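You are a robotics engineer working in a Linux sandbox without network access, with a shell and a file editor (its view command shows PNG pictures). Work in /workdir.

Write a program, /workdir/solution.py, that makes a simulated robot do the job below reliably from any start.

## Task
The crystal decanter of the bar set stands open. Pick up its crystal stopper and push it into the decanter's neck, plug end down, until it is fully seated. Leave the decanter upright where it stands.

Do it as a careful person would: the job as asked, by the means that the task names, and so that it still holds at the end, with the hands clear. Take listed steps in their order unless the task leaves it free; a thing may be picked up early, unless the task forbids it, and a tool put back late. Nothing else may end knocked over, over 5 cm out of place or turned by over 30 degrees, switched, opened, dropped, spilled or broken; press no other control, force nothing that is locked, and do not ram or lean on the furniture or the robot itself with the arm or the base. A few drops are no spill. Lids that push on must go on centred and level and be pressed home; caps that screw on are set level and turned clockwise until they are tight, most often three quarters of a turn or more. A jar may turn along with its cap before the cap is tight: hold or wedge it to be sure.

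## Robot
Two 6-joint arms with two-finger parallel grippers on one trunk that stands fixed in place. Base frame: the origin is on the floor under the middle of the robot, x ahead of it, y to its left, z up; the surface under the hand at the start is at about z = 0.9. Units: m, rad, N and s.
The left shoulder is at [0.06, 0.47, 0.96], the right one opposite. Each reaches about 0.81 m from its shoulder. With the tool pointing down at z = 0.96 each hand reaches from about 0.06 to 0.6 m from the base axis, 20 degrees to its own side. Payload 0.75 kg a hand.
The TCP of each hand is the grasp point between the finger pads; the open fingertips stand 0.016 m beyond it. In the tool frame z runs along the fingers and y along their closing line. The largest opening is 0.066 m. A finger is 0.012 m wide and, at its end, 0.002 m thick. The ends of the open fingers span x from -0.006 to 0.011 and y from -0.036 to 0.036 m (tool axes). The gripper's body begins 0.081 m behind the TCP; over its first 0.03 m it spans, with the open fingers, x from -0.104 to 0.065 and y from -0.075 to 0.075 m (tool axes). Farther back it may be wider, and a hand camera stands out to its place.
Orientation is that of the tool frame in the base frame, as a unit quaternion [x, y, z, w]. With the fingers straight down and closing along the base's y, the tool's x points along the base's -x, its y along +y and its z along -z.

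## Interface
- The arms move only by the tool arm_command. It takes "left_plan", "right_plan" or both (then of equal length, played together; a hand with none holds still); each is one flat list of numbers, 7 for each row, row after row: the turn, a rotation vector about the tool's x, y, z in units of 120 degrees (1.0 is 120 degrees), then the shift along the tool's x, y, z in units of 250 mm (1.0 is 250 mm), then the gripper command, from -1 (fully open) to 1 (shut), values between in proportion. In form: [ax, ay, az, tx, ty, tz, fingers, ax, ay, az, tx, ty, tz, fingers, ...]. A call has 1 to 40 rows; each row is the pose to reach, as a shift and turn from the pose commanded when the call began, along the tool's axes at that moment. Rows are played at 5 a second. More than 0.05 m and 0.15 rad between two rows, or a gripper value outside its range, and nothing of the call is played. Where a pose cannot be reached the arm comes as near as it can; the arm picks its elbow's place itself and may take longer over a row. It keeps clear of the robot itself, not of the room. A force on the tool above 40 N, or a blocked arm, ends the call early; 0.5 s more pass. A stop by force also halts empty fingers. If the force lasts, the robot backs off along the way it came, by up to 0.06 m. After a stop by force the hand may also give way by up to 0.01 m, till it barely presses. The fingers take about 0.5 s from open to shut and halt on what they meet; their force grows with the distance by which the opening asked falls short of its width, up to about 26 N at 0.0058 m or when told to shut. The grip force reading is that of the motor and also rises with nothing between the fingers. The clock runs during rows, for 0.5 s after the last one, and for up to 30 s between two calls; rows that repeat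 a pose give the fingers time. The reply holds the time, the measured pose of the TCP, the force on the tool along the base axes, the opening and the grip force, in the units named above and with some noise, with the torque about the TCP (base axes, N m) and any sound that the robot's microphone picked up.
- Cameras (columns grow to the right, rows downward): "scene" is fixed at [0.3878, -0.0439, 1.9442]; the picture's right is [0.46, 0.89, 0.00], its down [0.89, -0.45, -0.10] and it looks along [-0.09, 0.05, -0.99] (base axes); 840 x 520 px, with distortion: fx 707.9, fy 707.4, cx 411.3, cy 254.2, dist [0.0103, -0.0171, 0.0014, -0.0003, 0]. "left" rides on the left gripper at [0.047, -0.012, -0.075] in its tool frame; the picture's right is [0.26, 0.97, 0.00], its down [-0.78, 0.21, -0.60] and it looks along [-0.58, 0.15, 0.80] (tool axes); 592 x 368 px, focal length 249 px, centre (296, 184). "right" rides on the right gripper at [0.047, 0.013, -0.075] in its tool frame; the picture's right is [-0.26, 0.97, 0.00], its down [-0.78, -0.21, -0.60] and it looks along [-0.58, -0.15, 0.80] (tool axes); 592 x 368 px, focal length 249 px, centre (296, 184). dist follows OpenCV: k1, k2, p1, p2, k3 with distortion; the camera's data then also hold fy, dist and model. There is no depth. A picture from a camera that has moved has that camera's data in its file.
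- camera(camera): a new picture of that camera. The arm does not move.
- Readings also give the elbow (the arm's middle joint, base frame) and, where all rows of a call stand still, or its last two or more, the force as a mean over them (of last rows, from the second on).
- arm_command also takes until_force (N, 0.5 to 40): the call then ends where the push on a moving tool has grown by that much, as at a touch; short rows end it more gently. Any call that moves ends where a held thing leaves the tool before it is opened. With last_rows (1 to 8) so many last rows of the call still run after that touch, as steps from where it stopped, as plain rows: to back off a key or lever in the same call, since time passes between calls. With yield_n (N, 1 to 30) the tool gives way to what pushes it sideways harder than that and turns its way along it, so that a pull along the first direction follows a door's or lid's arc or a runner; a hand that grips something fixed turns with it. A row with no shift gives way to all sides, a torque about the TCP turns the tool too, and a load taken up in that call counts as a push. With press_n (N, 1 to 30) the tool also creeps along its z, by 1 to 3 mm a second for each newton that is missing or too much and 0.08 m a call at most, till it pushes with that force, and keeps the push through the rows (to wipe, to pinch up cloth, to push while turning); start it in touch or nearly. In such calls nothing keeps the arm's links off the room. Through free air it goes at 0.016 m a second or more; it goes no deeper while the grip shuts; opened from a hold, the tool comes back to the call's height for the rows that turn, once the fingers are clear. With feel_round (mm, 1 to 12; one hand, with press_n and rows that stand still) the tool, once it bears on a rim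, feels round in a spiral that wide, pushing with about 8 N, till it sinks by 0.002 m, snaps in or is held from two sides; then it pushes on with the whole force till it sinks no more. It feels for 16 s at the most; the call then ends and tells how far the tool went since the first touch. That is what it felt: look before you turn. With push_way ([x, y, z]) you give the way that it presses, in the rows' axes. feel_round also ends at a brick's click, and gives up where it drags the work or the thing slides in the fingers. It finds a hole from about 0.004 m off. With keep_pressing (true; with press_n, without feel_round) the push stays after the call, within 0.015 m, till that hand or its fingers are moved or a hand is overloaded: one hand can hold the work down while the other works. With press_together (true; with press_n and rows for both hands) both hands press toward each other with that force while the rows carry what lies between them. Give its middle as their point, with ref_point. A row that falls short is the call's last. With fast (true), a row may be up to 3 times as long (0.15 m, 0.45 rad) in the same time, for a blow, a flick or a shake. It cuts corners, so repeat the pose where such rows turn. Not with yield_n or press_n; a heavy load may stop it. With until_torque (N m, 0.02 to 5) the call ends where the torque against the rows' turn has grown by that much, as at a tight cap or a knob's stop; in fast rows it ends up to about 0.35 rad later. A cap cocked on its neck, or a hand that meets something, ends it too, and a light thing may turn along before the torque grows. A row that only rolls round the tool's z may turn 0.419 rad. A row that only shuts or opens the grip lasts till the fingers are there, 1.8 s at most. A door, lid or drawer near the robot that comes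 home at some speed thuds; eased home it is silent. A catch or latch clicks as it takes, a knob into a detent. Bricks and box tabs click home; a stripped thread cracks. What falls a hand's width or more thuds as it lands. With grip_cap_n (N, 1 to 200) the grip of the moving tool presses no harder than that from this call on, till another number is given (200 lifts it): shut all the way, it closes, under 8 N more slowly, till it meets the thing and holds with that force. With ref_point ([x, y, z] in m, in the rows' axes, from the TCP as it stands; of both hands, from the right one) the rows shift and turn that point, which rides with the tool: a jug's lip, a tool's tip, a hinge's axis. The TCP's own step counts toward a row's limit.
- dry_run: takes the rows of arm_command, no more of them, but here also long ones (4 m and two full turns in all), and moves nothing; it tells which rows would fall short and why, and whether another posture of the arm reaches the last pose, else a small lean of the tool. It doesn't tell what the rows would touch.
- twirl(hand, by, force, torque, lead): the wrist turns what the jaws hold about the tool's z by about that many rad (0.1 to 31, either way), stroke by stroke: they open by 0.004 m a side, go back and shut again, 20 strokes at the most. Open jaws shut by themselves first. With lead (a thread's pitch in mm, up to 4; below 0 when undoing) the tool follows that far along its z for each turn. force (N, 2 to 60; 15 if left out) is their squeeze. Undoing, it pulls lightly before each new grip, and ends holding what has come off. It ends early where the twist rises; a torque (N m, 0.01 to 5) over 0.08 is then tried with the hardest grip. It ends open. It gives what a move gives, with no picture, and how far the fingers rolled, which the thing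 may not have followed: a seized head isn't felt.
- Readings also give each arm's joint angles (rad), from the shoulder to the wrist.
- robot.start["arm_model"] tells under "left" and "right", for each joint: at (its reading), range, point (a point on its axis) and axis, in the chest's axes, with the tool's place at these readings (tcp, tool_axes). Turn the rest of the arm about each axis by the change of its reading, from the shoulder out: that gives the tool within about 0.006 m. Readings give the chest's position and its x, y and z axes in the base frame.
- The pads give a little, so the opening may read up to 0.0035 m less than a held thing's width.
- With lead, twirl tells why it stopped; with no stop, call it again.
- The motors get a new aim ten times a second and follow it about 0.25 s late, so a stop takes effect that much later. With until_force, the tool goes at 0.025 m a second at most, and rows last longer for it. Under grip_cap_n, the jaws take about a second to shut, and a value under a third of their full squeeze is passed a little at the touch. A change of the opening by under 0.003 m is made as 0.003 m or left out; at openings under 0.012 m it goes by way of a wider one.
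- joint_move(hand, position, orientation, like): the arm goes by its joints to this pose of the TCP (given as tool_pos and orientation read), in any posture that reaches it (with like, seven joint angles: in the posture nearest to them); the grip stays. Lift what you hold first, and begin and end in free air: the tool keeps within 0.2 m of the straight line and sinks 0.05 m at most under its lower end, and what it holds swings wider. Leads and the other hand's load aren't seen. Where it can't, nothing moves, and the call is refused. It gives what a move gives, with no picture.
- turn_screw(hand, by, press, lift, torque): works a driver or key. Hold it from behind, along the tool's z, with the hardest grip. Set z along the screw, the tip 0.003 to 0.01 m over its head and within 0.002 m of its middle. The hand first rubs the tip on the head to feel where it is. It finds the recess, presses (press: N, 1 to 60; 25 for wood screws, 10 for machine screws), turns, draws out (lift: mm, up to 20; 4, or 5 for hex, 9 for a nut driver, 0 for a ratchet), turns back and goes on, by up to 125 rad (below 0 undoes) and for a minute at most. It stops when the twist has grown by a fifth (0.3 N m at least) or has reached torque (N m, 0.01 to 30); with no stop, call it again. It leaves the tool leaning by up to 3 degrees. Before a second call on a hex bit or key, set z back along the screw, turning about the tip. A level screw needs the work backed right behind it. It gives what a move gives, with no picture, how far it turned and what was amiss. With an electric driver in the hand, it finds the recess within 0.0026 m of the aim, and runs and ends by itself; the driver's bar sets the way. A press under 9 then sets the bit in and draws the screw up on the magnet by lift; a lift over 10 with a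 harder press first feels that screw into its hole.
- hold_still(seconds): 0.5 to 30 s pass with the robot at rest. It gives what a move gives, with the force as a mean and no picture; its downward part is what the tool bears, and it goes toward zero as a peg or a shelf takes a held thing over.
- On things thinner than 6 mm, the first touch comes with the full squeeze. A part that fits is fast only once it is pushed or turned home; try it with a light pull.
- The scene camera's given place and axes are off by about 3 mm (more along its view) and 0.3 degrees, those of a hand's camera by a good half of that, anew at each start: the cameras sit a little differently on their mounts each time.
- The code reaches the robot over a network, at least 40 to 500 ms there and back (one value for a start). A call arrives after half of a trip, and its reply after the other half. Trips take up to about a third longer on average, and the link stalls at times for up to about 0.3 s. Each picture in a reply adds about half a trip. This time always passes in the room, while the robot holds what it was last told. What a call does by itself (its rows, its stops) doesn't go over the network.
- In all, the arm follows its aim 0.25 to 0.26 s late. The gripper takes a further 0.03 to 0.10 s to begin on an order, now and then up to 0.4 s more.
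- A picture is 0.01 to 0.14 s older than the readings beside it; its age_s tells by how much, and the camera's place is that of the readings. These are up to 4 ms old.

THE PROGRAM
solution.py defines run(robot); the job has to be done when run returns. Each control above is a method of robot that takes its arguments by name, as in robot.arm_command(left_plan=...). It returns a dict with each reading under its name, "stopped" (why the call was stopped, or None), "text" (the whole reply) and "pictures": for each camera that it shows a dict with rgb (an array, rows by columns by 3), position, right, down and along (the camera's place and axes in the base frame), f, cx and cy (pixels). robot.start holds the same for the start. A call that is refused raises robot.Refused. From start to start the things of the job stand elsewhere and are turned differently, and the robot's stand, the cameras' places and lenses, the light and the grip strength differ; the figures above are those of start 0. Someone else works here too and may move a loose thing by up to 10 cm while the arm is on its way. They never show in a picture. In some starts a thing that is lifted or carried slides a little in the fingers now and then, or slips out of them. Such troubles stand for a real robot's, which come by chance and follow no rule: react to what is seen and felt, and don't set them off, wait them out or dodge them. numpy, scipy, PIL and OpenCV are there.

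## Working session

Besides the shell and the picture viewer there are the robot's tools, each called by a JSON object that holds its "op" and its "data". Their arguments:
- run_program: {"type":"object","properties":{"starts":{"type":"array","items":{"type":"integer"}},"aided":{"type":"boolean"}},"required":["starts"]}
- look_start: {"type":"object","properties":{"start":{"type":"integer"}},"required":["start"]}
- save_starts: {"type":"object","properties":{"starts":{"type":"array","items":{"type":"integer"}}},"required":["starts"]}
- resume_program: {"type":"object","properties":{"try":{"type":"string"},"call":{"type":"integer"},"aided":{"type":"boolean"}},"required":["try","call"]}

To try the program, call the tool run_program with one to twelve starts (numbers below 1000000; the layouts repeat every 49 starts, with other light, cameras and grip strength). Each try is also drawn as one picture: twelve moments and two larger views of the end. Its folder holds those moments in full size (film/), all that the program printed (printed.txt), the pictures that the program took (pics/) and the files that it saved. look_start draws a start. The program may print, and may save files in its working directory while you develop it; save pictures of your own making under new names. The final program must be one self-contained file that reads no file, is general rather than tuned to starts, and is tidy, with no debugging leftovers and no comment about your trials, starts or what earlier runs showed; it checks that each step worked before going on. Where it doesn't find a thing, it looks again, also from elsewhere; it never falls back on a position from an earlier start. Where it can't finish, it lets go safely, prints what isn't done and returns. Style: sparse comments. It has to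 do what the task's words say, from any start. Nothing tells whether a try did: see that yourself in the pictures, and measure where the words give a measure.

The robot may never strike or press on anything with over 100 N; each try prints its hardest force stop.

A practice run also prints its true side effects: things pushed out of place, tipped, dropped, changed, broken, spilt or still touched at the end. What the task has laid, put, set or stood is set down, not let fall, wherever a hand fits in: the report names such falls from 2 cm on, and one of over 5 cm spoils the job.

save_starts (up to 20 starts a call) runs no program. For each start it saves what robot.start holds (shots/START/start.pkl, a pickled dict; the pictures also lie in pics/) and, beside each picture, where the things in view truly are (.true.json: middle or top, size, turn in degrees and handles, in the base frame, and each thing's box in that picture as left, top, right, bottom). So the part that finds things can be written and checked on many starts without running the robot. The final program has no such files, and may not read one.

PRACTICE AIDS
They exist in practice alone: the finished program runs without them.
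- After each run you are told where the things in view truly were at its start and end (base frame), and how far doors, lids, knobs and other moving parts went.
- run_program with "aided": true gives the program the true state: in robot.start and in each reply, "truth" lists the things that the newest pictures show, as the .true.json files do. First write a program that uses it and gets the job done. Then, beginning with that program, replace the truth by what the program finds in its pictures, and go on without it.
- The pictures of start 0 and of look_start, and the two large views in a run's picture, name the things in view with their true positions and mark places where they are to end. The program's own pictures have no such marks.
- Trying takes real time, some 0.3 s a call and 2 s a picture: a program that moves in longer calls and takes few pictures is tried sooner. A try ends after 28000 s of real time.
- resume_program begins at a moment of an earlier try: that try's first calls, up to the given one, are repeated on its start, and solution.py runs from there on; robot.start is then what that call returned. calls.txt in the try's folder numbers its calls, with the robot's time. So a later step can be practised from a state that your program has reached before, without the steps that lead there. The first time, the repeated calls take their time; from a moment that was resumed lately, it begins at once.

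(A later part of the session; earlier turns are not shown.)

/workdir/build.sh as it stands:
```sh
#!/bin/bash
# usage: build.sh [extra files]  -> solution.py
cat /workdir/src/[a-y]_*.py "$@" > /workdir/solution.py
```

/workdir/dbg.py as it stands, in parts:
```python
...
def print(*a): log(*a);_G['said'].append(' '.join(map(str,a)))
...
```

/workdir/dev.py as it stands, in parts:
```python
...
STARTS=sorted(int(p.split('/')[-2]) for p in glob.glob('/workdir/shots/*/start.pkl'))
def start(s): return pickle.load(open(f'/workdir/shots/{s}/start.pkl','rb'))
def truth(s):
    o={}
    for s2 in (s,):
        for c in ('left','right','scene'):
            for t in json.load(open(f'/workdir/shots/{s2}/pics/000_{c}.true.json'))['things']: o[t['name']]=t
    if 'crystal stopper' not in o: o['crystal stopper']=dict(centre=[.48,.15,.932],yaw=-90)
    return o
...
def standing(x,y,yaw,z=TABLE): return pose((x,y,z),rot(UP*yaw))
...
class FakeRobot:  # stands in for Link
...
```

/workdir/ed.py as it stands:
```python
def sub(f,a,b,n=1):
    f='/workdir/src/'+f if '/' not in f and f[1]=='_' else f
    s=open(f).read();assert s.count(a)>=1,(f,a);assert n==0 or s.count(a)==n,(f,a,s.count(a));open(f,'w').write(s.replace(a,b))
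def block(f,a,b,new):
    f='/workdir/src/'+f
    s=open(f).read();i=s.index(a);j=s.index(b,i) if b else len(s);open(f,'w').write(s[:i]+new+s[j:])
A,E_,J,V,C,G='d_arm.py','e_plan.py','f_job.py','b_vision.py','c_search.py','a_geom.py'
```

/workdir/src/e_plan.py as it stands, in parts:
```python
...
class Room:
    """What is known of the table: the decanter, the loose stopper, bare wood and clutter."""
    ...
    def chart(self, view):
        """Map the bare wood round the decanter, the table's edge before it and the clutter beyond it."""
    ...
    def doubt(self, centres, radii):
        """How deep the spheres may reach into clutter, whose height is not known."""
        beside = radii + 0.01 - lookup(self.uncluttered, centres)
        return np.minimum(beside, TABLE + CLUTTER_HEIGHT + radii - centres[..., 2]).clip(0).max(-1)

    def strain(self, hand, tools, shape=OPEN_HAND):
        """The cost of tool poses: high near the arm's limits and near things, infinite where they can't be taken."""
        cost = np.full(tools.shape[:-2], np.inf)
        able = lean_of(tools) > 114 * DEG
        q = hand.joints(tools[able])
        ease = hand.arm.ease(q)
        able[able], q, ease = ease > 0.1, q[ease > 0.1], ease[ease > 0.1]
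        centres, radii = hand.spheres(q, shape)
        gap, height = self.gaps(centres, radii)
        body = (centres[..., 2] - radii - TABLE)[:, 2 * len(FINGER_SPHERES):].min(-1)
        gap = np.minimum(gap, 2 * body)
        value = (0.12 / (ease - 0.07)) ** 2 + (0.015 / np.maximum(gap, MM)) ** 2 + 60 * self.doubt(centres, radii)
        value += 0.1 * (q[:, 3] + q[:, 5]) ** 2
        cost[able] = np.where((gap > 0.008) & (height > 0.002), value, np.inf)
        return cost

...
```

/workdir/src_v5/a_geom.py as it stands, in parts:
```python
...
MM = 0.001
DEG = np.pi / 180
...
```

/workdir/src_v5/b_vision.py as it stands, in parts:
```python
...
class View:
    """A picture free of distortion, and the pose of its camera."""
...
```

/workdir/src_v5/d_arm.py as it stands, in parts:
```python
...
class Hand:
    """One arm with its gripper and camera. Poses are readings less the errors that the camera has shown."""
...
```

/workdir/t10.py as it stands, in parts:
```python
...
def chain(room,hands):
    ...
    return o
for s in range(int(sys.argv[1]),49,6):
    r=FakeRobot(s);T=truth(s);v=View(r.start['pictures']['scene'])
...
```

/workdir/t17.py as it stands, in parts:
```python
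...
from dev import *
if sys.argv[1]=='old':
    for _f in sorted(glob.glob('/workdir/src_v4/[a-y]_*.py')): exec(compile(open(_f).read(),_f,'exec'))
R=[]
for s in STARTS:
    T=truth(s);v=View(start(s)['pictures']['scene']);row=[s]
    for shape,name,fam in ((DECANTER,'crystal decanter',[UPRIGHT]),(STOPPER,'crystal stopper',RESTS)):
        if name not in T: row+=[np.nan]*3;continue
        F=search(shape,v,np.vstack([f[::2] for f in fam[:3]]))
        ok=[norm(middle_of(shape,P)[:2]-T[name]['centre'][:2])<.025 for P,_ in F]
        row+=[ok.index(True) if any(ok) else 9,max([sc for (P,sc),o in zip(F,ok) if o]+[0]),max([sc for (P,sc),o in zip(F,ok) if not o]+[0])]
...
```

```bash
cd /workdir && python - <<'E'
from ed import *
sub(E_,"+ 60 * self.doubt(centres, radii)","+ 120 * self.doubt(centres, radii)")
s=open('t10.py').read()
s=s[:s.index("for s in range")]+'''if sys.argv[1]=='old':
    for _f in sorted(glob.glob('/workdir/src_v5/[a-y]_*.py')): exec(compile(open(_f).read(),_f,'exec'))
for s in STARTS:
    r=FakeRobot(s);T=truth(s);v=View(r.start['pictures']['scene'])
    if s in(25,74): T['crystal stopper']['centre']=[.53,.15]
    room=Room();t=T['crystal decanter'];room.decanter=standing(*t['centre'][:2],t['yaw']*DEG);room.stopper=standing(*T['crystal stopper']['centre'][:2],0)
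    room.chart(v)
    print(s,chain(room,[Hand(r,n) for n in ('left','right')])[4:],flush=True)
'''
open('t26.py','w').write(s)
E
(OMP_NUM_THREADS=1 timeout 570 python t26.py old > o0.txt 2>&1 & OMP_NUM_THREADS=1 timeout 570 python t26.py new > o1.txt 2>&1; wait); diff o0.txt o1.txt; grep -c -- '->' o1.txt; wc -l o1.txt; awk '{print $NF, $0}' o1.txt | sort -rn | head -5 | cut -c1-150
```

```text
7c7
< 6  | l tilt 40 ease 0.65 => tilt 40 cost 0.3
---
> 6  | l tilt 15 ease 0.50 -> (0.34 0.33 L0) tilt 15 | l tilt 40 ease 0.53 => tilt 40 cost 0.3
9c9
< 8  | l tilt 45 ease 0.73 => tilt 45 cost 0.4
---
> 8  | l tilt 40 ease 0.74 => tilt 40 cost 0.5
18c18
< 17  | l tilt 40 ease 0.65 => tilt 40 cost 0.2
---
> 17  | l tilt 30 ease 0.71 => tilt 30 cost 0.3
21c21
< 20  | l tilt 45 ease 0.59 => tilt 45 cost 0.3
---
> 20  | l tilt 40 ease 0.74 => tilt 40 cost 0.4
40c40
< 39  | l tilt 35 ease 0.80 => tilt 35 cost 0.2
---
> 39  | l tilt 20 ease 0.41 => tilt 20 cost 0.8
55c55
< 74  | l tilt 30 ease 0.53 -> (0.46 0.12 L0) tilt 30 | r tilt 50 ease 0.25 => tilt 50 cost 0.5
---
> 74  | l tilt 35 ease 0.58 -> (0.46 0.12 L0) tilt 35 | r tilt 50 ease 0.25 => tilt 50 cost 0.5
25
56 o1.txt
1.7 19  | l tilt 50 ease 0.81 => tilt 50 cost 1.7
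1.2 23  | l tilt 50 ease 0.73 => tilt 50 cost 1.2
1.2 12  | l tilt 50 ease 0.73 => tilt 50 cost 1.2
1.0 28  | l tilt 50 ease 0.73 => tilt 50 cost 1.0
0.9 41  | l tilt 50 ease 0.67 => tilt 50 cost 0.9
```

```bash
cd /workdir && python - <<'E'
from ed import *
sub(E_,'''        value = (0.12 / (ease - 0.07)) ** 2 + (0.015 / np.maximum(gap, MM)) ** 2 + 120 * self.doubt(centres, radii)
        value += 0.1 * (q[:, 3] + q[:, 5]) ** 2
''','''        value = (0.12 / (ease - 0.07)) ** 2 + 0.1 * (q[:, 3] + q[:, 5]) ** 2
        value += (0.015 / np.maximum(gap, MM)) ** 2 + (self.doubt(centres, radii) / 0.018) ** 2
''')
E
(OMP_NUM_THREADS=1 timeout 570 python t26.py new > o1.txt 2>&1 & python t22.py | sed -n 2,3p; wait); diff o0.txt o1.txt; ./build.sh dbg.py
```

```text
left [0.48 0.12 0.93] [-0.26 -0.36 -0.9 ] 153.70000000000002 3.58528470601102
doubt 0.0
7c7
< 6  | l tilt 40 ease 0.65 => tilt 40 cost 0.3
---
> 6  | l tilt 35 ease 0.68 => tilt 35 cost 0.5
9c9
< 8  | l tilt 45 ease 0.73 => tilt 45 cost 0.4
---
> 8  | l tilt 40 ease 0.74 => tilt 40 cost 0.5
18c18
< 17  | l tilt 40 ease 0.65 => tilt 40 cost 0.2
---
> 17  | l tilt 30 ease 0.71 => tilt 30 cost 0.3
21c21
< 20  | l tilt 45 ease 0.59 => tilt 45 cost 0.3
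---
> 20  | l tilt 40 ease 0.74 => tilt 40 cost 0.4
40c40
< 39  | l tilt 35 ease 0.80 => tilt 35 cost 0.2
---
> 39  | l tilt 20 ease 0.41 => tilt 20 cost 0.8
```

{"op": "run_program", "data": {"starts": [66,65,70,72,73,74,75,76,77,78,79,80], "aided": true}}

```text
start 66: the program ran to its end; ended at 84 s after 40 calls; force stops 0; side effects: none; picture: runs/036_start66/film.png
truly, at the start (base frame, m): crystal decanter middle [0.317, 0.031, 0.994], turned -128.0 degrees; crystal stopper middle [0.38, 0.15, 0.932], turned -90.0 degrees; cut glass tumbler middle [0.628, -0.274, 0.958], turned -69.0 degrees
truly, at the end (base frame, m): crystal decanter middle [0.317, 0.031, 0.994], turned -129.0 degrees; sticky notes middle [0.535, 0.355, 0.905], turned -108.0 degrees; felt buffing block middle [0.575, 0.465, 0.916], turned -15.0 degrees; cut glass tumbler middle [0.628, -0.274, 0.958], turned -69.0 degrees; crystal stopper middle [0.317, 0.031, 1.099], turned -59.0 degrees
truly, parts that move: tablet lid turns from 0 (shut) to 126 (open) degrees: 126.5 at the start, 126.5 to 126.5 on the way, 126.5 at the end
sur; picL; insL; v; preL; on_; The stopper is seated. | ([0.317, 0.031, 1.099], 0)

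start 65: the program ran to its end; ended at 126 s after 70 calls; force stops 0; side effects: none; picture: runs/036_start65/film.png
truly, at the start (base frame, m): crystal decanter middle [0.458, -0.137, 0.994], turned 8.0 degrees; sticky notes middle [0.585, 0.355, 0.905], turned -108.0 degrees; felt buffing block middle [0.625, 0.465, 0.916], turned -15.0 degrees; crystal stopper middle [0.43, 0.15, 0.932], turned -90.0 degrees
truly, at the end (base frame, m): crystal decanter middle [0.458, -0.137, 0.994], turned 8.0 degrees; crystal stopper middle [0.458, -0.137, 1.099], turned -140.0 degrees; sticky notes middle [0.585, 0.355, 0.905], turned -108.0 degrees
truly, parts that move: tablet lid turns from 0 (shut) to 126 (open) degrees: 126.5 at the start, 126.5 to 126.5 on the way, 126.5 at the end
sur; picL; setL; picR; insR; v; preR; on_; The stopper is seated. | ([0.458, -0.137, 1.099], 0)

start 70: the program ran to its end; ended at 228 s after 99 calls; force stops 0; side effects: none; picture: runs/036_start70/film.png
truly, at the start (base frame, m): crystal decanter middle [0.446, -0.105, 0.994], turned 105.0 degrees; crystal stopper middle [0.38, 0.2, 0.932], turned -90.0 degrees; sticky notes middle [0.535, 0.405, 0.905], turned -108.0 degrees; felt buffing block middle [0.575, 0.515, 0.916], turned -15.0 degrees; stoneware mug middle [0.632, 0.293, 0.955], turned -90.0 degrees
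truly, at the end (base frame, m): crystal decanter middle [0.446, -0.105, 0.994], turned 105.0 degrees; sticky notes middle [0.535, 0.405, 0.905], turned -108.0 degrees; crystal stopper middle [0.446, -0.105, 1.099], turned -141.0 degrees; felt buffing block middle [0.575, 0.515, 0.916], turned -15.0 degrees
truly, parts that move: tablet lid turns from 0 (shut) to 126 (open) degrees: 126.5 at the start, 126.5 to 126.5 on the way, 126.5 at the end
sur; picL; setL; Trouble: the stopper slid in the fingers.; sur; picL; setL; picR; insR; v; preR; on_; The stopper is seated. | ([0.446, -0.105, 1.099], 0)

start 72: the program ran to its end; ended at 1062 s after 384 calls; force stops 0; side effects: decanter tipped; decanter was pushed out of place; picture: runs/036_start72/film.png
truly, at the start (base frame, m): crystal decanter middle [0.472, -0.02, 0.994], turned 15.0 degrees; crystal stopper middle [0.43, 0.15, 0.932], turned -90.0 degrees; sticky notes middle [0.585, 0.355, 0.905], turned -108.0 degrees; stoneware mug middle [0.682, 0.243, 0.955], turned -90.0 degrees
truly, at the end (base frame, m): crystal decanter middle [0.454, 0.093, 0.944], turned 13.0 degrees; sticky notes middle [0.585, 0.355, 0.905], turned -108.0 degrees; felt buffing block middle [0.625, 0.465, 0.916], turned -15.0 degrees
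truly, parts that move: tablet lid turns from 0 (shut) to 126 (open) degrees: 126.5 at the start, 126.5 to 126.5 on the way, 126.5 at the end
sur; picL; insL; Trouble: the left arm is at the end of its reach.; Trouble: the left arm is at the end of its reach.; setL; Trouble: the stopper slipped out of the fingers.; Trouble: the decanter has been moved.; sur; Trouble: the decanter can't be found.; sur; Trouble: the decanter can't be found.; sur; Trouble: the decanter can't be found.; sur; Trouble: the decanter can't be found.; Not done: the stopper is not seated in the decanter. | ([0.539, 0.215, 0.932], 180)

start 73: the program ran to its end; ended at 161 s after 74 calls; force stops 0; side effects: none; picture: runs/036_start73/film.png
truly, at the start (base frame, m): crystal decanter middle [0.446, -0.082, 0.994], turned -115.0 degrees; crystal stopper middle [0.48, 0.2, 0.932], turned -90.0 degrees
truly, at the end (base frame, m): crystal decanter middle [0.446, -0.082, 0.994], turned -116.0 degrees; crystal stopper middle [0.446, -0.082, 1.099], turned -131.0 degrees
truly, parts that move: tablet lid turns from 0 (shut) to 126 (open) degrees: 126.5 at the start, 126.5 to 126.5 on the way, 126.5 at the end
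sur; picL; setL; picR; insR; v; preR; on_; The stopper is seated. | ([0.446, -0.082, 1.099], 0)

start 74: the program ran to its end; ended at 129 s after 68 calls; force stops 0; side effects: none; picture: runs/036_start74/film.png
truly, at the start (base frame, m): crystal decanter middle [0.492, -0.063, 0.994], turned 159.0 degrees
truly, at the end (base frame, m): crystal decanter middle [0.492, -0.063, 0.994], turned 159.0 degrees
truly, parts that move: tablet lid turns from 0 (shut) to 126 (open) degrees: 126.5 at the start, 126.5 to 126.5 on the way, 126.5 at the end
sur; picL; setL; picR; insR; v; preR; on_; The stopper is seated. | ([0.492, -0.063, 1.099], 0)

start 75: the program ran to its end; ended at 86 s after 44 calls; force stops 0; side effects: none; picture: runs/036_start75/film.png
truly, at the start (base frame, m): crystal decanter middle [0.401, -0.005, 0.994], turned -142.0 degrees; felt buffing block middle [0.625, 0.415, 0.916], turned -15.0 degrees; sticky notes middle [0.585, 0.305, 0.905], turned -108.0 degrees; crystal stopper middle [0.43, 0.1, 0.932], turned -90.0 degrees
truly, at the end (base frame, m): crystal decanter middle [0.401, -0.005, 0.994], turned -142.0 degrees
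truly, parts that move: tablet lid turns from 0 (shut) to 126 (open) degrees: 126.5 at the start, 126.5 to 126.5 on the way, 126.5 at the end
sur; picL; insL; v; preL; on_; The stopper is seated. | ([0.401, -0.005, 1.099], 0)

start 76: the program ran to its end; ended at 185 s after 92 calls; force stops 0; side effects: none; picture: runs/036_start76/film.png
truly, at the start (base frame, m): crystal decanter middle [0.422, -0.143, 0.994], turned -43.0 degrees; crystal stopper middle [0.48, 0.15, 0.932], turned -90.0 degrees
truly, at the end (base frame, m): crystal decanter middle [0.422, -0.143, 0.994], turned -43.0 degrees; crystal stopper middle [0.422, -0.143, 1.099], turned -141.0 degrees
truly, parts that move: tablet lid turns from 0 (shut) to 126 (open) degrees: 126.5 at the start, 126.5 to 126.5 on the way, 126.5 at the end
sur; picL; setL; Trouble: the stopper slipped out of the fingers.; sur; picL; setL; picR; insR; v; preR; on_; The stopper is seated. | ([0.422, -0.143, 1.099], 0)

start 77: the program ran to its end; ended at 161 s after 79 calls; force stops 0; side effects: none; picture: runs/036_start77/film.png
truly, at the start (base frame, m): crystal decanter middle [0.456, -0.03, 0.994], turned 134.0 degrees; sticky notes middle [0.585, 0.355, 0.905], turned -108.0 degrees; felt buffing block middle [0.625, 0.465, 0.916], turned -15.0 degrees; crystal stopper middle [0.43, 0.15, 0.932], turned -90.0 degrees
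truly, at the end (base frame, m): crystal decanter middle [0.456, -0.03, 0.994], turned 134.0 degrees; sticky notes middle [0.585, 0.355, 0.905], turned -108.0 degrees
truly, parts that move: tablet lid turns from 0 (shut) to 126 (open) degrees: 126.5 at the start, 126.5 to 126.5 on the way, 126.5 at the end
sur; picL; insL; Trouble: the decanter is not where it was.; setL; sur; picL; insL; v; preL; on_; The stopper is seated. | ([0.456, -0.03, 1.099], 0)

start 78: the program ran to its end; ended at 98 s after 43 calls; force stops 0; side effects: none; picture: runs/036_start78/film.png
truly, at the start (base frame, m): crystal decanter middle [0.436, 0.05, 0.994], turned 72.0 degrees; crystal stopper middle [0.48, 0.15, 0.932], turned -90.0 degrees
truly, at the end (base frame, m): crystal decanter middle [0.436, 0.05, 0.994], turned 72.0 degrees
truly, parts that move: tablet lid turns from 0 (shut) to 126 (open) degrees: 126.5 at the start, 126.5 to 126.5 on the way, 126.5 at the end
sur; picL; insL; v; preL; on_; The stopper is seated. | ([0.436, 0.05, 1.099], 0)

start 79: the program ran to its end; ended at 137 s after 72 calls; force stops 0; side effects: none; picture: runs/036_start79/film.png
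truly, at the start (base frame, m): crystal decanter middle [0.439, -0.092, 0.994], turned -42.0 degrees; crystal stopper middle [0.48, 0.2, 0.932], turned -90.0 degrees
truly, at the end (base frame, m): crystal decanter middle [0.439, -0.092, 0.994], turned -42.0 degrees; crystal stopper middle [0.439, -0.092, 1.099], turned -135.0 degrees
truly, parts that move: tablet lid turns from 0 (shut) to 126 (open) degrees: 126.5 at the start, 126.5 to 126.5 on the way, 126.5 at the end
sur; picL; setL; picR; insR; v; preR; on_; The stopper is seated. | ([0.439, -0.092, 1.099], 0)

start 80: the program ran to its end; ended at 144 s after 70 calls; force stops 0; side effects: none; picture: runs/036_start80/film.png
truly, at the start (base frame, m): crystal decanter middle [0.503, -0.18, 0.994], turned 8.0 degrees
truly, at the end (base frame, m): crystal decanter middle [0.503, -0.18, 0.994], turned 8.0 degrees; crystal stopper middle [0.503, -0.18, 1.099], turned -146.0 degrees
truly, parts that move: tablet lid turns from 0 (shut) to 126 (open) degrees: 126.5 at the start, 126.5 to 126.5 on the way, 126.5 at the end
sur; picL; setL; picR; insR; v; preR; on_; The stopper is seated. | ([0.503, -0.18, 1.099], 0)
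```

```bash
cd /workdir && sed -n '/== insert/,/== survey/p' runs/036_start72/log.txt | cut -c1-220; echo; sed -n '/== insert/,/== set/p' runs/036_start77/log.txt | head -12| cut -c1-200
```

```text
== insert t 51.3 call 19 left
    TRUE sto [0.45, 0.089, 1.147] y-134.0 t4 dec [0.472, -0.02, 0.994] y15.0 t0
  look left NOT PLACED [0. 0. 0. 0. 0. 0.] held 0.38 d [ 2.7 -0.1  0.5] [ 0.1 -7.4  0.3] at [ 445.2   94.9 1116.7]
   tile 6 pic 10
  fit insert D 0.34 [469.1 -16.9 900.8] d [-0.5 -0.3  0.8  0.   0.   0. ]
   tile 7 pic 10
    TRUE sto [0.467, -0.015, 1.143] y-139.0 t0 dec [0.472, -0.02, 0.994] y15.0 t0
  look left - [0. 0. 0. 0. 0. 0.] held 0.39 d [ 0.   0.  -0.1] [-0.4  0.  -0.5] at [ 464.3  -11.1 1112.2]
   tile 8 pic 11
  fit line_up D 0.42 [468.8 -16.6 900.4] d [-0.2  0.3 -0.4  0.   0.   0. ]
   tile 9 pic 11
  fit line_up D 0.28 [468.4 -16.3 900.4] d [-0.4  0.3  0.   0.   0.   0. ]
   tile 10 pic 11
Trouble: the left arm is at the end of its reach.
Trouble: the left arm is at the end of its reach.
    TRUE sto [0.472, -0.022, 1.125] y-140.0 t1 dec [0.472, -0.02, 0.994] y15.0 t0
== set_down t 70.6 call 27 left (array([460., 210., 900.]), 0)
    TRUE sto [0.462, 0.2, 1.026] y-62.0 t78 dec [0.455, 0.087, 0.944] y8.0 t90
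  look left placed [ 0.5 -0.2 -0.4  0.1  0.  -0.1] held 0.17 d [0. 0. 0.] [0. 0. 0.] at [461.  210.  964.2]
   tile 11 pic 13
    call 30 t 83.4 [0.4642, 0.194, 0.9717] [-4.5, 6.3, -2.2] 0.0 stopped in row 8 (left hand): the held thing left the tool; the commanded pose is now the measured one
Trouble: the stopper slipped out of the fingers.
    call 31 t 85.0 [0.4635, 0.1944, 0.9769] [0.9, 0.1, -9.3] 0.0 
    call 32 t 86.9 [0.4644, 0.1952, 0.9945] [0.1, 1.6, -8.2] 0.0 
    call 33 t 88.9 [0.4632, 0.1947, 1.0211] [0.5, 0.7, -9.3] 0.0 
    TRUE sto [0.539, 0.215, 0.932] y-56.0 t180 dec [0.454, 0.093, 0.944] y13.0 t90
Trouble: the decanter has been moved.
    call 35 t 91.1 [0.4626, 0.1954, 1.0312] [1.0, 1.7, -9.0] 0.0 
    call 36 t 92.8 [0.4632, 0.1957, 1.0471] [0.8, -1.3, -6.4] 0.0 
    call 37 t 94.8 [0.4632, 0.1951, 1.0713] [0.4, 1.1, -9.7] 0.0 
== survey t 94.8 call 37

== insert t 45.9 call 21 left
    TRUE sto [0.429, 0.08, 1.154] y-46.0 t11 dec [0.456, -0.03, 0.994] y134.0 t0
  look left NOT PLACED [0. 0. 0. 0. 0. 0.] held 0.35 d [-0.1  0.4 -0.1] [-0.4  0.  -1.1] at [ 430.6   87.1 1123.5]
   tile 6 pic 10
  fit insert D 0.21 [461.1 -27.7 899.8] d [ 2.8  0.3 -0.2  0.   0.   0. ]
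   tile 7 pic 10
Trouble: the decanter is not where it was.
== set_down t 53.6 call 24 left (array([433. , 152.4, 900.2]), 0)
== insert t 118.5 call 55 left
    TRUE sto [0.43, 0.079, 1.154] y-46.0 t10 dec [0.456, -0.03, 0.994] y134.0 t0
  look left NOT PLACED [0. 0. 0. 0. 0. 0.] held 0.35 d [-0.4  0.6  0.5] [ 0.4  0.8 -0.4] at [ 432.    87.6 1123.7]
   tile 15 pic 21
```

View /workdir/runs/036_start72/film.png

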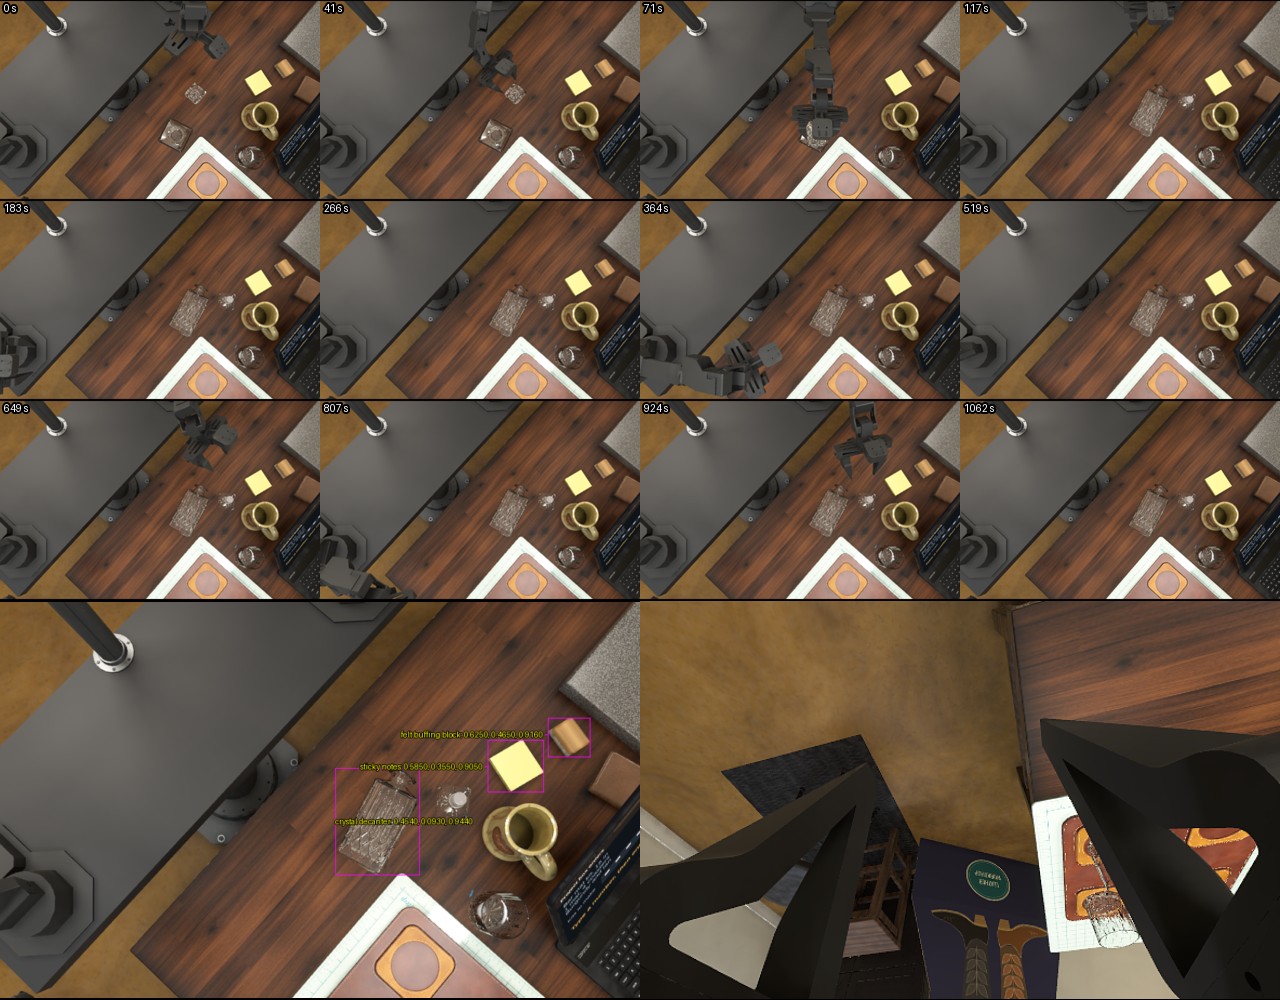

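```bash
cd /workdir && wc -l src/*.py && cat src/f_job.py
```

```text
  126 src/a_geom.py
  211 src/b_vision.py
  165 src/c_search.py
  279 src/d_arm.py
  271 src/e_plan.py
  296 src/f_job.py
 1348 total


# ---------------------------------------------------------------- the job

SWEEP = [(0.42, 0.1), (0.42, -0.1), (0.5, 0.25), (0.35, -0.22), (0.55, 0.0), (0.3, 0.2), (0.45, 0.4), (0.45, -0.35)]
ENTERED = 0.006
PROBES = np.array([0, 0, 0, 2, -2, 4, -4]) * MM
MOST_STEPS, MOST_TROUBLES, MOST_SEARCHES = 70, 14, 4
JOINT_SPEEDS = np.array([0.35, 0.35, 0.45, 0.7, 0.7, 0.7])


class Job:
    def __init__(self, robot):
        self.link, self.room = Link(robot), Room()
        self.hands = [Hand(self.link, name) for name in ("left", "right")]
        self.first_scene = self.scene = self.plan = self.taken_from = None
        self.near_mouth, self.vain_searches = False, 0

    @property
    def holder(self):
        return next((hand for hand in self.hands if hand.held is not None), None)

    def travel(self, hand, goal):
        for other in self.hands:
            if other is not hand:
                self.park(other)
        self.move(hand, goal)

    def move(self, hand, goal):
        route, speeds = self.room.route(hand, goal), JOINT_SPEEDS * (1 if hand.held is None else 0.7)
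        path = []
        for start, step in zip(route, np.diff(route, axis=0)):
            if step.any():
                path += list(start + step * eased(np.abs(step / speeds).max())[:, None])
        hand.follow(path)

    def park(self, hand):
        home = hand.arm.shoulder + (0.22, 0, 0.24)
        if norm(hand.tool[:3, 3] - home) > 0.1:
            self.move(hand, pointing(home, 0, 0))
        if hand.grip == SHUT and hand.held is None:
            hand.set_grip(OPEN)

    def inspect(self, target):
        """A hand's view of a point, from a lookout at which the hand can place itself if there is one."""
        lookouts = [item for hand in self.hands for item in self.room.lookouts(hand, target)]
        lookouts.sort(key=lambda item: item[0])
        skipped = 5 * self.vain_searches
        for count, (_, hand, tool) in enumerate((lookouts[skipped:] + lookouts[:skipped])[:16:3]):
            self.travel(hand, tool)
            view = hand.look(self.scene)
            if view.placed or hand.calibrated and count:
                return view
        return None

    def leads(self, shape, families):
        """Points at which the shape may be, each with the view that suggests it."""
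        if shape is STOPPER:
            yield from ((spot, self.scene) for spot in newcomers(self.scene, self.first_scene)[:4])
        rests = np.vstack([family[::2] for family in families[:3]])
        for view in itertools.chain([self.scene], (self.inspect(np.array([*spot, TABLE + 0.05])) for spot in SWEEP)):
            for place, score in search(shape, view, rests)[:3] if view else ():
                if score > 0.15:
                    yield middle_of(shape, place), view

    def locate(self, shape, families):
        """The shape's pose, once a hand's view bears it out."""
        tried = []
        for spot, view in self.leads(shape, families):
            repeats = sum(norm(spot - other) < 0.03 for other in tried)
            if lookup(self.room.inland, spot) > 0 and repeats < (1 if view is self.scene else 2):
                tried.append(spot)
                closer = self.inspect(spot)
                place, score = identify(shape, [closer, view], families, spot) if closer else (None, 0)
                if score > 0.24:
                    return place
        self.vain_searches += 1
        raise Trouble(f"the {'stopper' if shape is STOPPER else 'decanter'} can't be found")

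    def on_decanter(self):
        """The stopper's pose if it is in the decanter's neck or on its lip."""
        room = self.room
        view = self.inspect(room.decanter[:3, 3] + UP * LIP)
        if view is None:
            return None
        fits = []
        for (depth, spread), yaw in itertools.product(((SEAT_DEPTH, 1), (0.01, 2), (0, 4)), range(0, 90, 15)):
            place = pose(room.decanter[:3, 3] + UP * (LIP - depth)) @ turned(UP, yaw * DEG)
            place, score = room.fit_stopper(view, place, freedoms(spread, spread, 3, spread, spread, 5))
            fits.append((place, score * glassiness(STOPPER, view, place)))
        place, score = ranked(fits)[0]
        return place if score > (0.21 if self.link.snapped else 0.29) else None

    def survey(self):
        """Find the decanter and the stopper afresh."""
        room = self.room
        for hand in self.hands:
            self.park(hand)
        self.scene = self.link.view("scene")
        self.first_scene = self.first_scene or self.scene
        room.decanter = room.stopper = None
        room.decanter = self.locate(DECANTER, [UPRIGHT])
        if self.near_mouth:
            room.stopper = self.on_decanter()
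        if room.stopper is None:
            room.stopper = self.locate(STOPPER, RESTS)
        room.chart(self.scene)
        self.vain_searches = 0

    def watch(self):
        """Notice if someone has moved the decanter."""
        room = self.room
        if room.decanter is not None and uncovered(DECANTER, room.decanter, self.link.view("scene"), self.scene) > 0.1:
            room.decanter = None
            raise Trouble("the decanter has been moved")

    def pick(self, hand, grasp):
        room = self.room
        firsts = np.array([backed(room.stopper @ grasp, back) for back in (0.15, 0.12, 0.09, APPROACH)])
        self.travel(hand, firsts[np.isfinite(room.strain(hand, firsts)).argmax()])
        self.watch()
        room.failed_grasps.append(room.stopper @ grasp)
        across = np.diag([0.3, 1.2, 0.3]) @ (room.stopper @ grasp)[:3, :3].T
        for back, spread, reference in ((APPROACH, 5, self.scene), (0.03, 3, self.scene), (0, 1.5, None)):
            view = hand.look(reference)
            freedom = freedoms(spread, spread, 0 if view.placed else spread, yaw=spread)
            place, score = room.fit_stopper(view, room.stopper, freedom)
            if score < 0.22:
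                raise Trouble("the stopper is not where it was")
            room.stopper = place
            hand.settle(backed(place @ grasp, back), across, tries=3 if back else 1)
        hand.set_grip(SHUT)
        if not HEAD_WIDTH - 0.005 < hand.width < HEAD_WIDTH + 0.003:
            raise Trouble("the fingers did not close on the stopper's head")
        room.failed_grasps.pop()
        place, room.stopper, self.link.snapped = room.stopper, None, False
        hand.held, self.near_mouth = inv(hand.tool) @ place, place[2, 3] > TABLE + LIP / 2
        if self.near_mouth:
            hand.rise(0.06)
            hand.look()
            return
        before, self.taken_from = middle_of(STOPPER, hand.held), place
        hand.line(shifted(hand.tool, UP * 0.04))
        hand.look()
        if norm(middle_of(STOPPER, hand.held) - before) > 0.012:
            self.set_down(hand, place)
            raise Trouble("the stopper slid in the fingers")

    def nudge(self):
        """Push a stopper that no hand can grasp to a better place."""
        hand, first, last = self.plan.shove()
        self.travel(hand, shifted(first, UP * 0.2))
        hand.look(self.scene)
        hand.set_grip(SHUT)
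        hand.line(shifted(first, UP * 0.04))
        hand.line(first, 0.03)
        self.room.stopper = None
        hand.line(last, 0.025, touching=True)
        hand.line(shifted(between(hand.tool, first, 0.1), UP * 0.2))

    def release(self, hand):
        hand.set_grip(OPEN)
        hand.rise(0.045)
        hand.line(backed(hand.tool, 0.03))

    def set_down(self, hand, stand):
        self.travel(hand, shifted(stand, UP * 0.06) @ inv(hand.held))
        hand.look(self.scene)
        hand.line(shifted(stand, UP * 0.012) @ inv(hand.held))
        for depth in (0.008, 0.02, 0.03):
            hand.line(shifted(stand, -UP * depth) @ inv(hand.held), 0.02, touching=True)
            if hand.load[2, 3] - stand[2, 3] > 0.005 - depth:
                break
        hand.relax()
        self.release(hand)
        self.room.stopper = stand if hand.hold_seen and lean_of(stand) < 5 * DEG else None

    def insert(self, hand):
        """Bring the plug over the mouth and lower it gently into the neck."""
        room, views = self.room, []
        mouth = room.insertion(hand, hand.held)[1]

        def aim(rise, offset=0.0):
            onward = -hand.tool[:3, 0] * (1, 1, 0)
            place = room.decanter[:3, 3] + UP * (LIP + rise) + onward / norm(onward) * offset
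            return pose(place, mouth[:3, :3]) @ inv(hand.held)

        def line_up(rise, offset=0.0):
            views.append(hand.look())
            if not hand.hold_seen:
                raise Trouble("the stopper sits askew in the fingers")
            if len(views) <= 3:
                room.decanter = fit_shape(DECANTER, views, room.decanter, freedoms(2, 2, 2))[0]
            place, score = fit_shape(DECANTER, views[-1:], room.decanter, freedoms(2, 2))
            if score > 0.2:
                room.decanter = place
            hand.settle(aim(rise, offset), np.diag([1, 1, 0.3]), tries=3)

        self.travel(hand, room.sighting(hand, aim(0.03)))
        views.append(hand.look(self.scene))
        room.decanter, score = fit_shape(DECANTER, views, room.decanter, freedoms(4, 4, 0 if views[0].placed else 3))
        if score < 0.24:
            room.decanter = None
            raise Trouble("the decanter is not where it was")
        self.near_mouth = True
        self.move(hand, aim(0.027))
        line_up(HOVER)
        for offset in PROBES:
            line_up(0.006, offset)
            for _ in range(2):
                hand.line(aim(-0.012, offset), 0.015, touching=True)
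                if room.depth(hand.load) >= ENTERED:
                    return
            # The plug rests on the lip, whose height tells how far off the lip is along the line of sight.
            sight = room.decanter[:3, 3] + UP * LIP - views[-1].pose[:3, 3]
            higher = np.clip(hand.load[2, 3] + 0.0007 - room.decanter[2, 3] - LIP, -0.003, 0.006)
            room.decanter = shifted(room.decanter, sight * higher / sight[2])
            hand.line(aim(HOVER), 0.03)
        room.decanter = None
        raise Trouble("the plug did not find the mouth")

    def press(self, hand):
        """Push the plug home till it snaps, let go, and look at it."""
        room = self.room
        hand.line(shifted(hand.tool, UP * min(room.depth(hand.load) - SEAT_DEPTH - 0.004, -0.004)), 0.02, touching=True)
        gliding = min(hand.push, 13)
        for force in (13, 18, 22):
            hand.bear_down(gliding + force)
            if self.link.snapped or room.depth(hand.load) > SEAT_DEPTH + 0.007:
                break
        if not self.link.snapped:
            room.decanter = None
            raise Trouble("the plug did not snap home")
        self.release(hand)
        room.stopper = self.on_decanter()

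    def withdraw(self):
        """After a failed step, lift the hands off whatever they are near."""
        self.room.stopper = None
        for hand in self.hands:
            if hand.held is not None:
                hand.relax()
            elif hand.grip == SHUT and hand.width > 0.01:
                hand.set_grip(OPEN)
            if hand.tool[2, 3] < TABLE + LIP + 0.07:
                hand.rise(0.05)

    def finish(self):
        if self.holder:
            self.set_down(self.holder, self.taken_from)
        for hand in self.hands:
            self.park(hand)

    def step(self):
        """Do what is due next; True once the stopper is seated."""
        room, hand = self.room, self.holder
        self.watch()
        if hand is None:
            if room.stopper is None or room.decanter is None:
                self.survey()
            if self.link.snapped and room.depth(room.stopper) > SEAT_DEPTH - 0.008:
                return True
            self.plan = Plan(room, self.hands)
            grasp = self.plan.grasp(room.stopper)
            self.pick(*grasp) if grasp else self.nudge()
        elif room.decanter is None or not hand.hold_seen:
            self.set_down(hand, self.taken_from)
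        elif (stand := self.plan.stand(hand)) is not None:
            self.set_down(hand, stand)
        else:
            self.insert(hand)
            self.press(hand)
        return False


def attempt(action):
    """The action's result, or None if it ran into trouble."""
    try:
        return action()
    except Trouble as trouble:
        print(f"Trouble: {trouble}.")
        return None


def run(robot):
    job = Job(robot)
    seated, troubles = False, 0
    for _ in range(MOST_STEPS):
        seated = attempt(job.step)
        if seated is None:
            troubles += 1
            attempt(job.withdraw)
        if seated or troubles == MOST_TROUBLES or job.vain_searches == MOST_SEARCHES:
            break
    attempt(job.finish)
    print("The stopper is seated." if seated else "Not done: the stopper is not seated in the decanter.")
```

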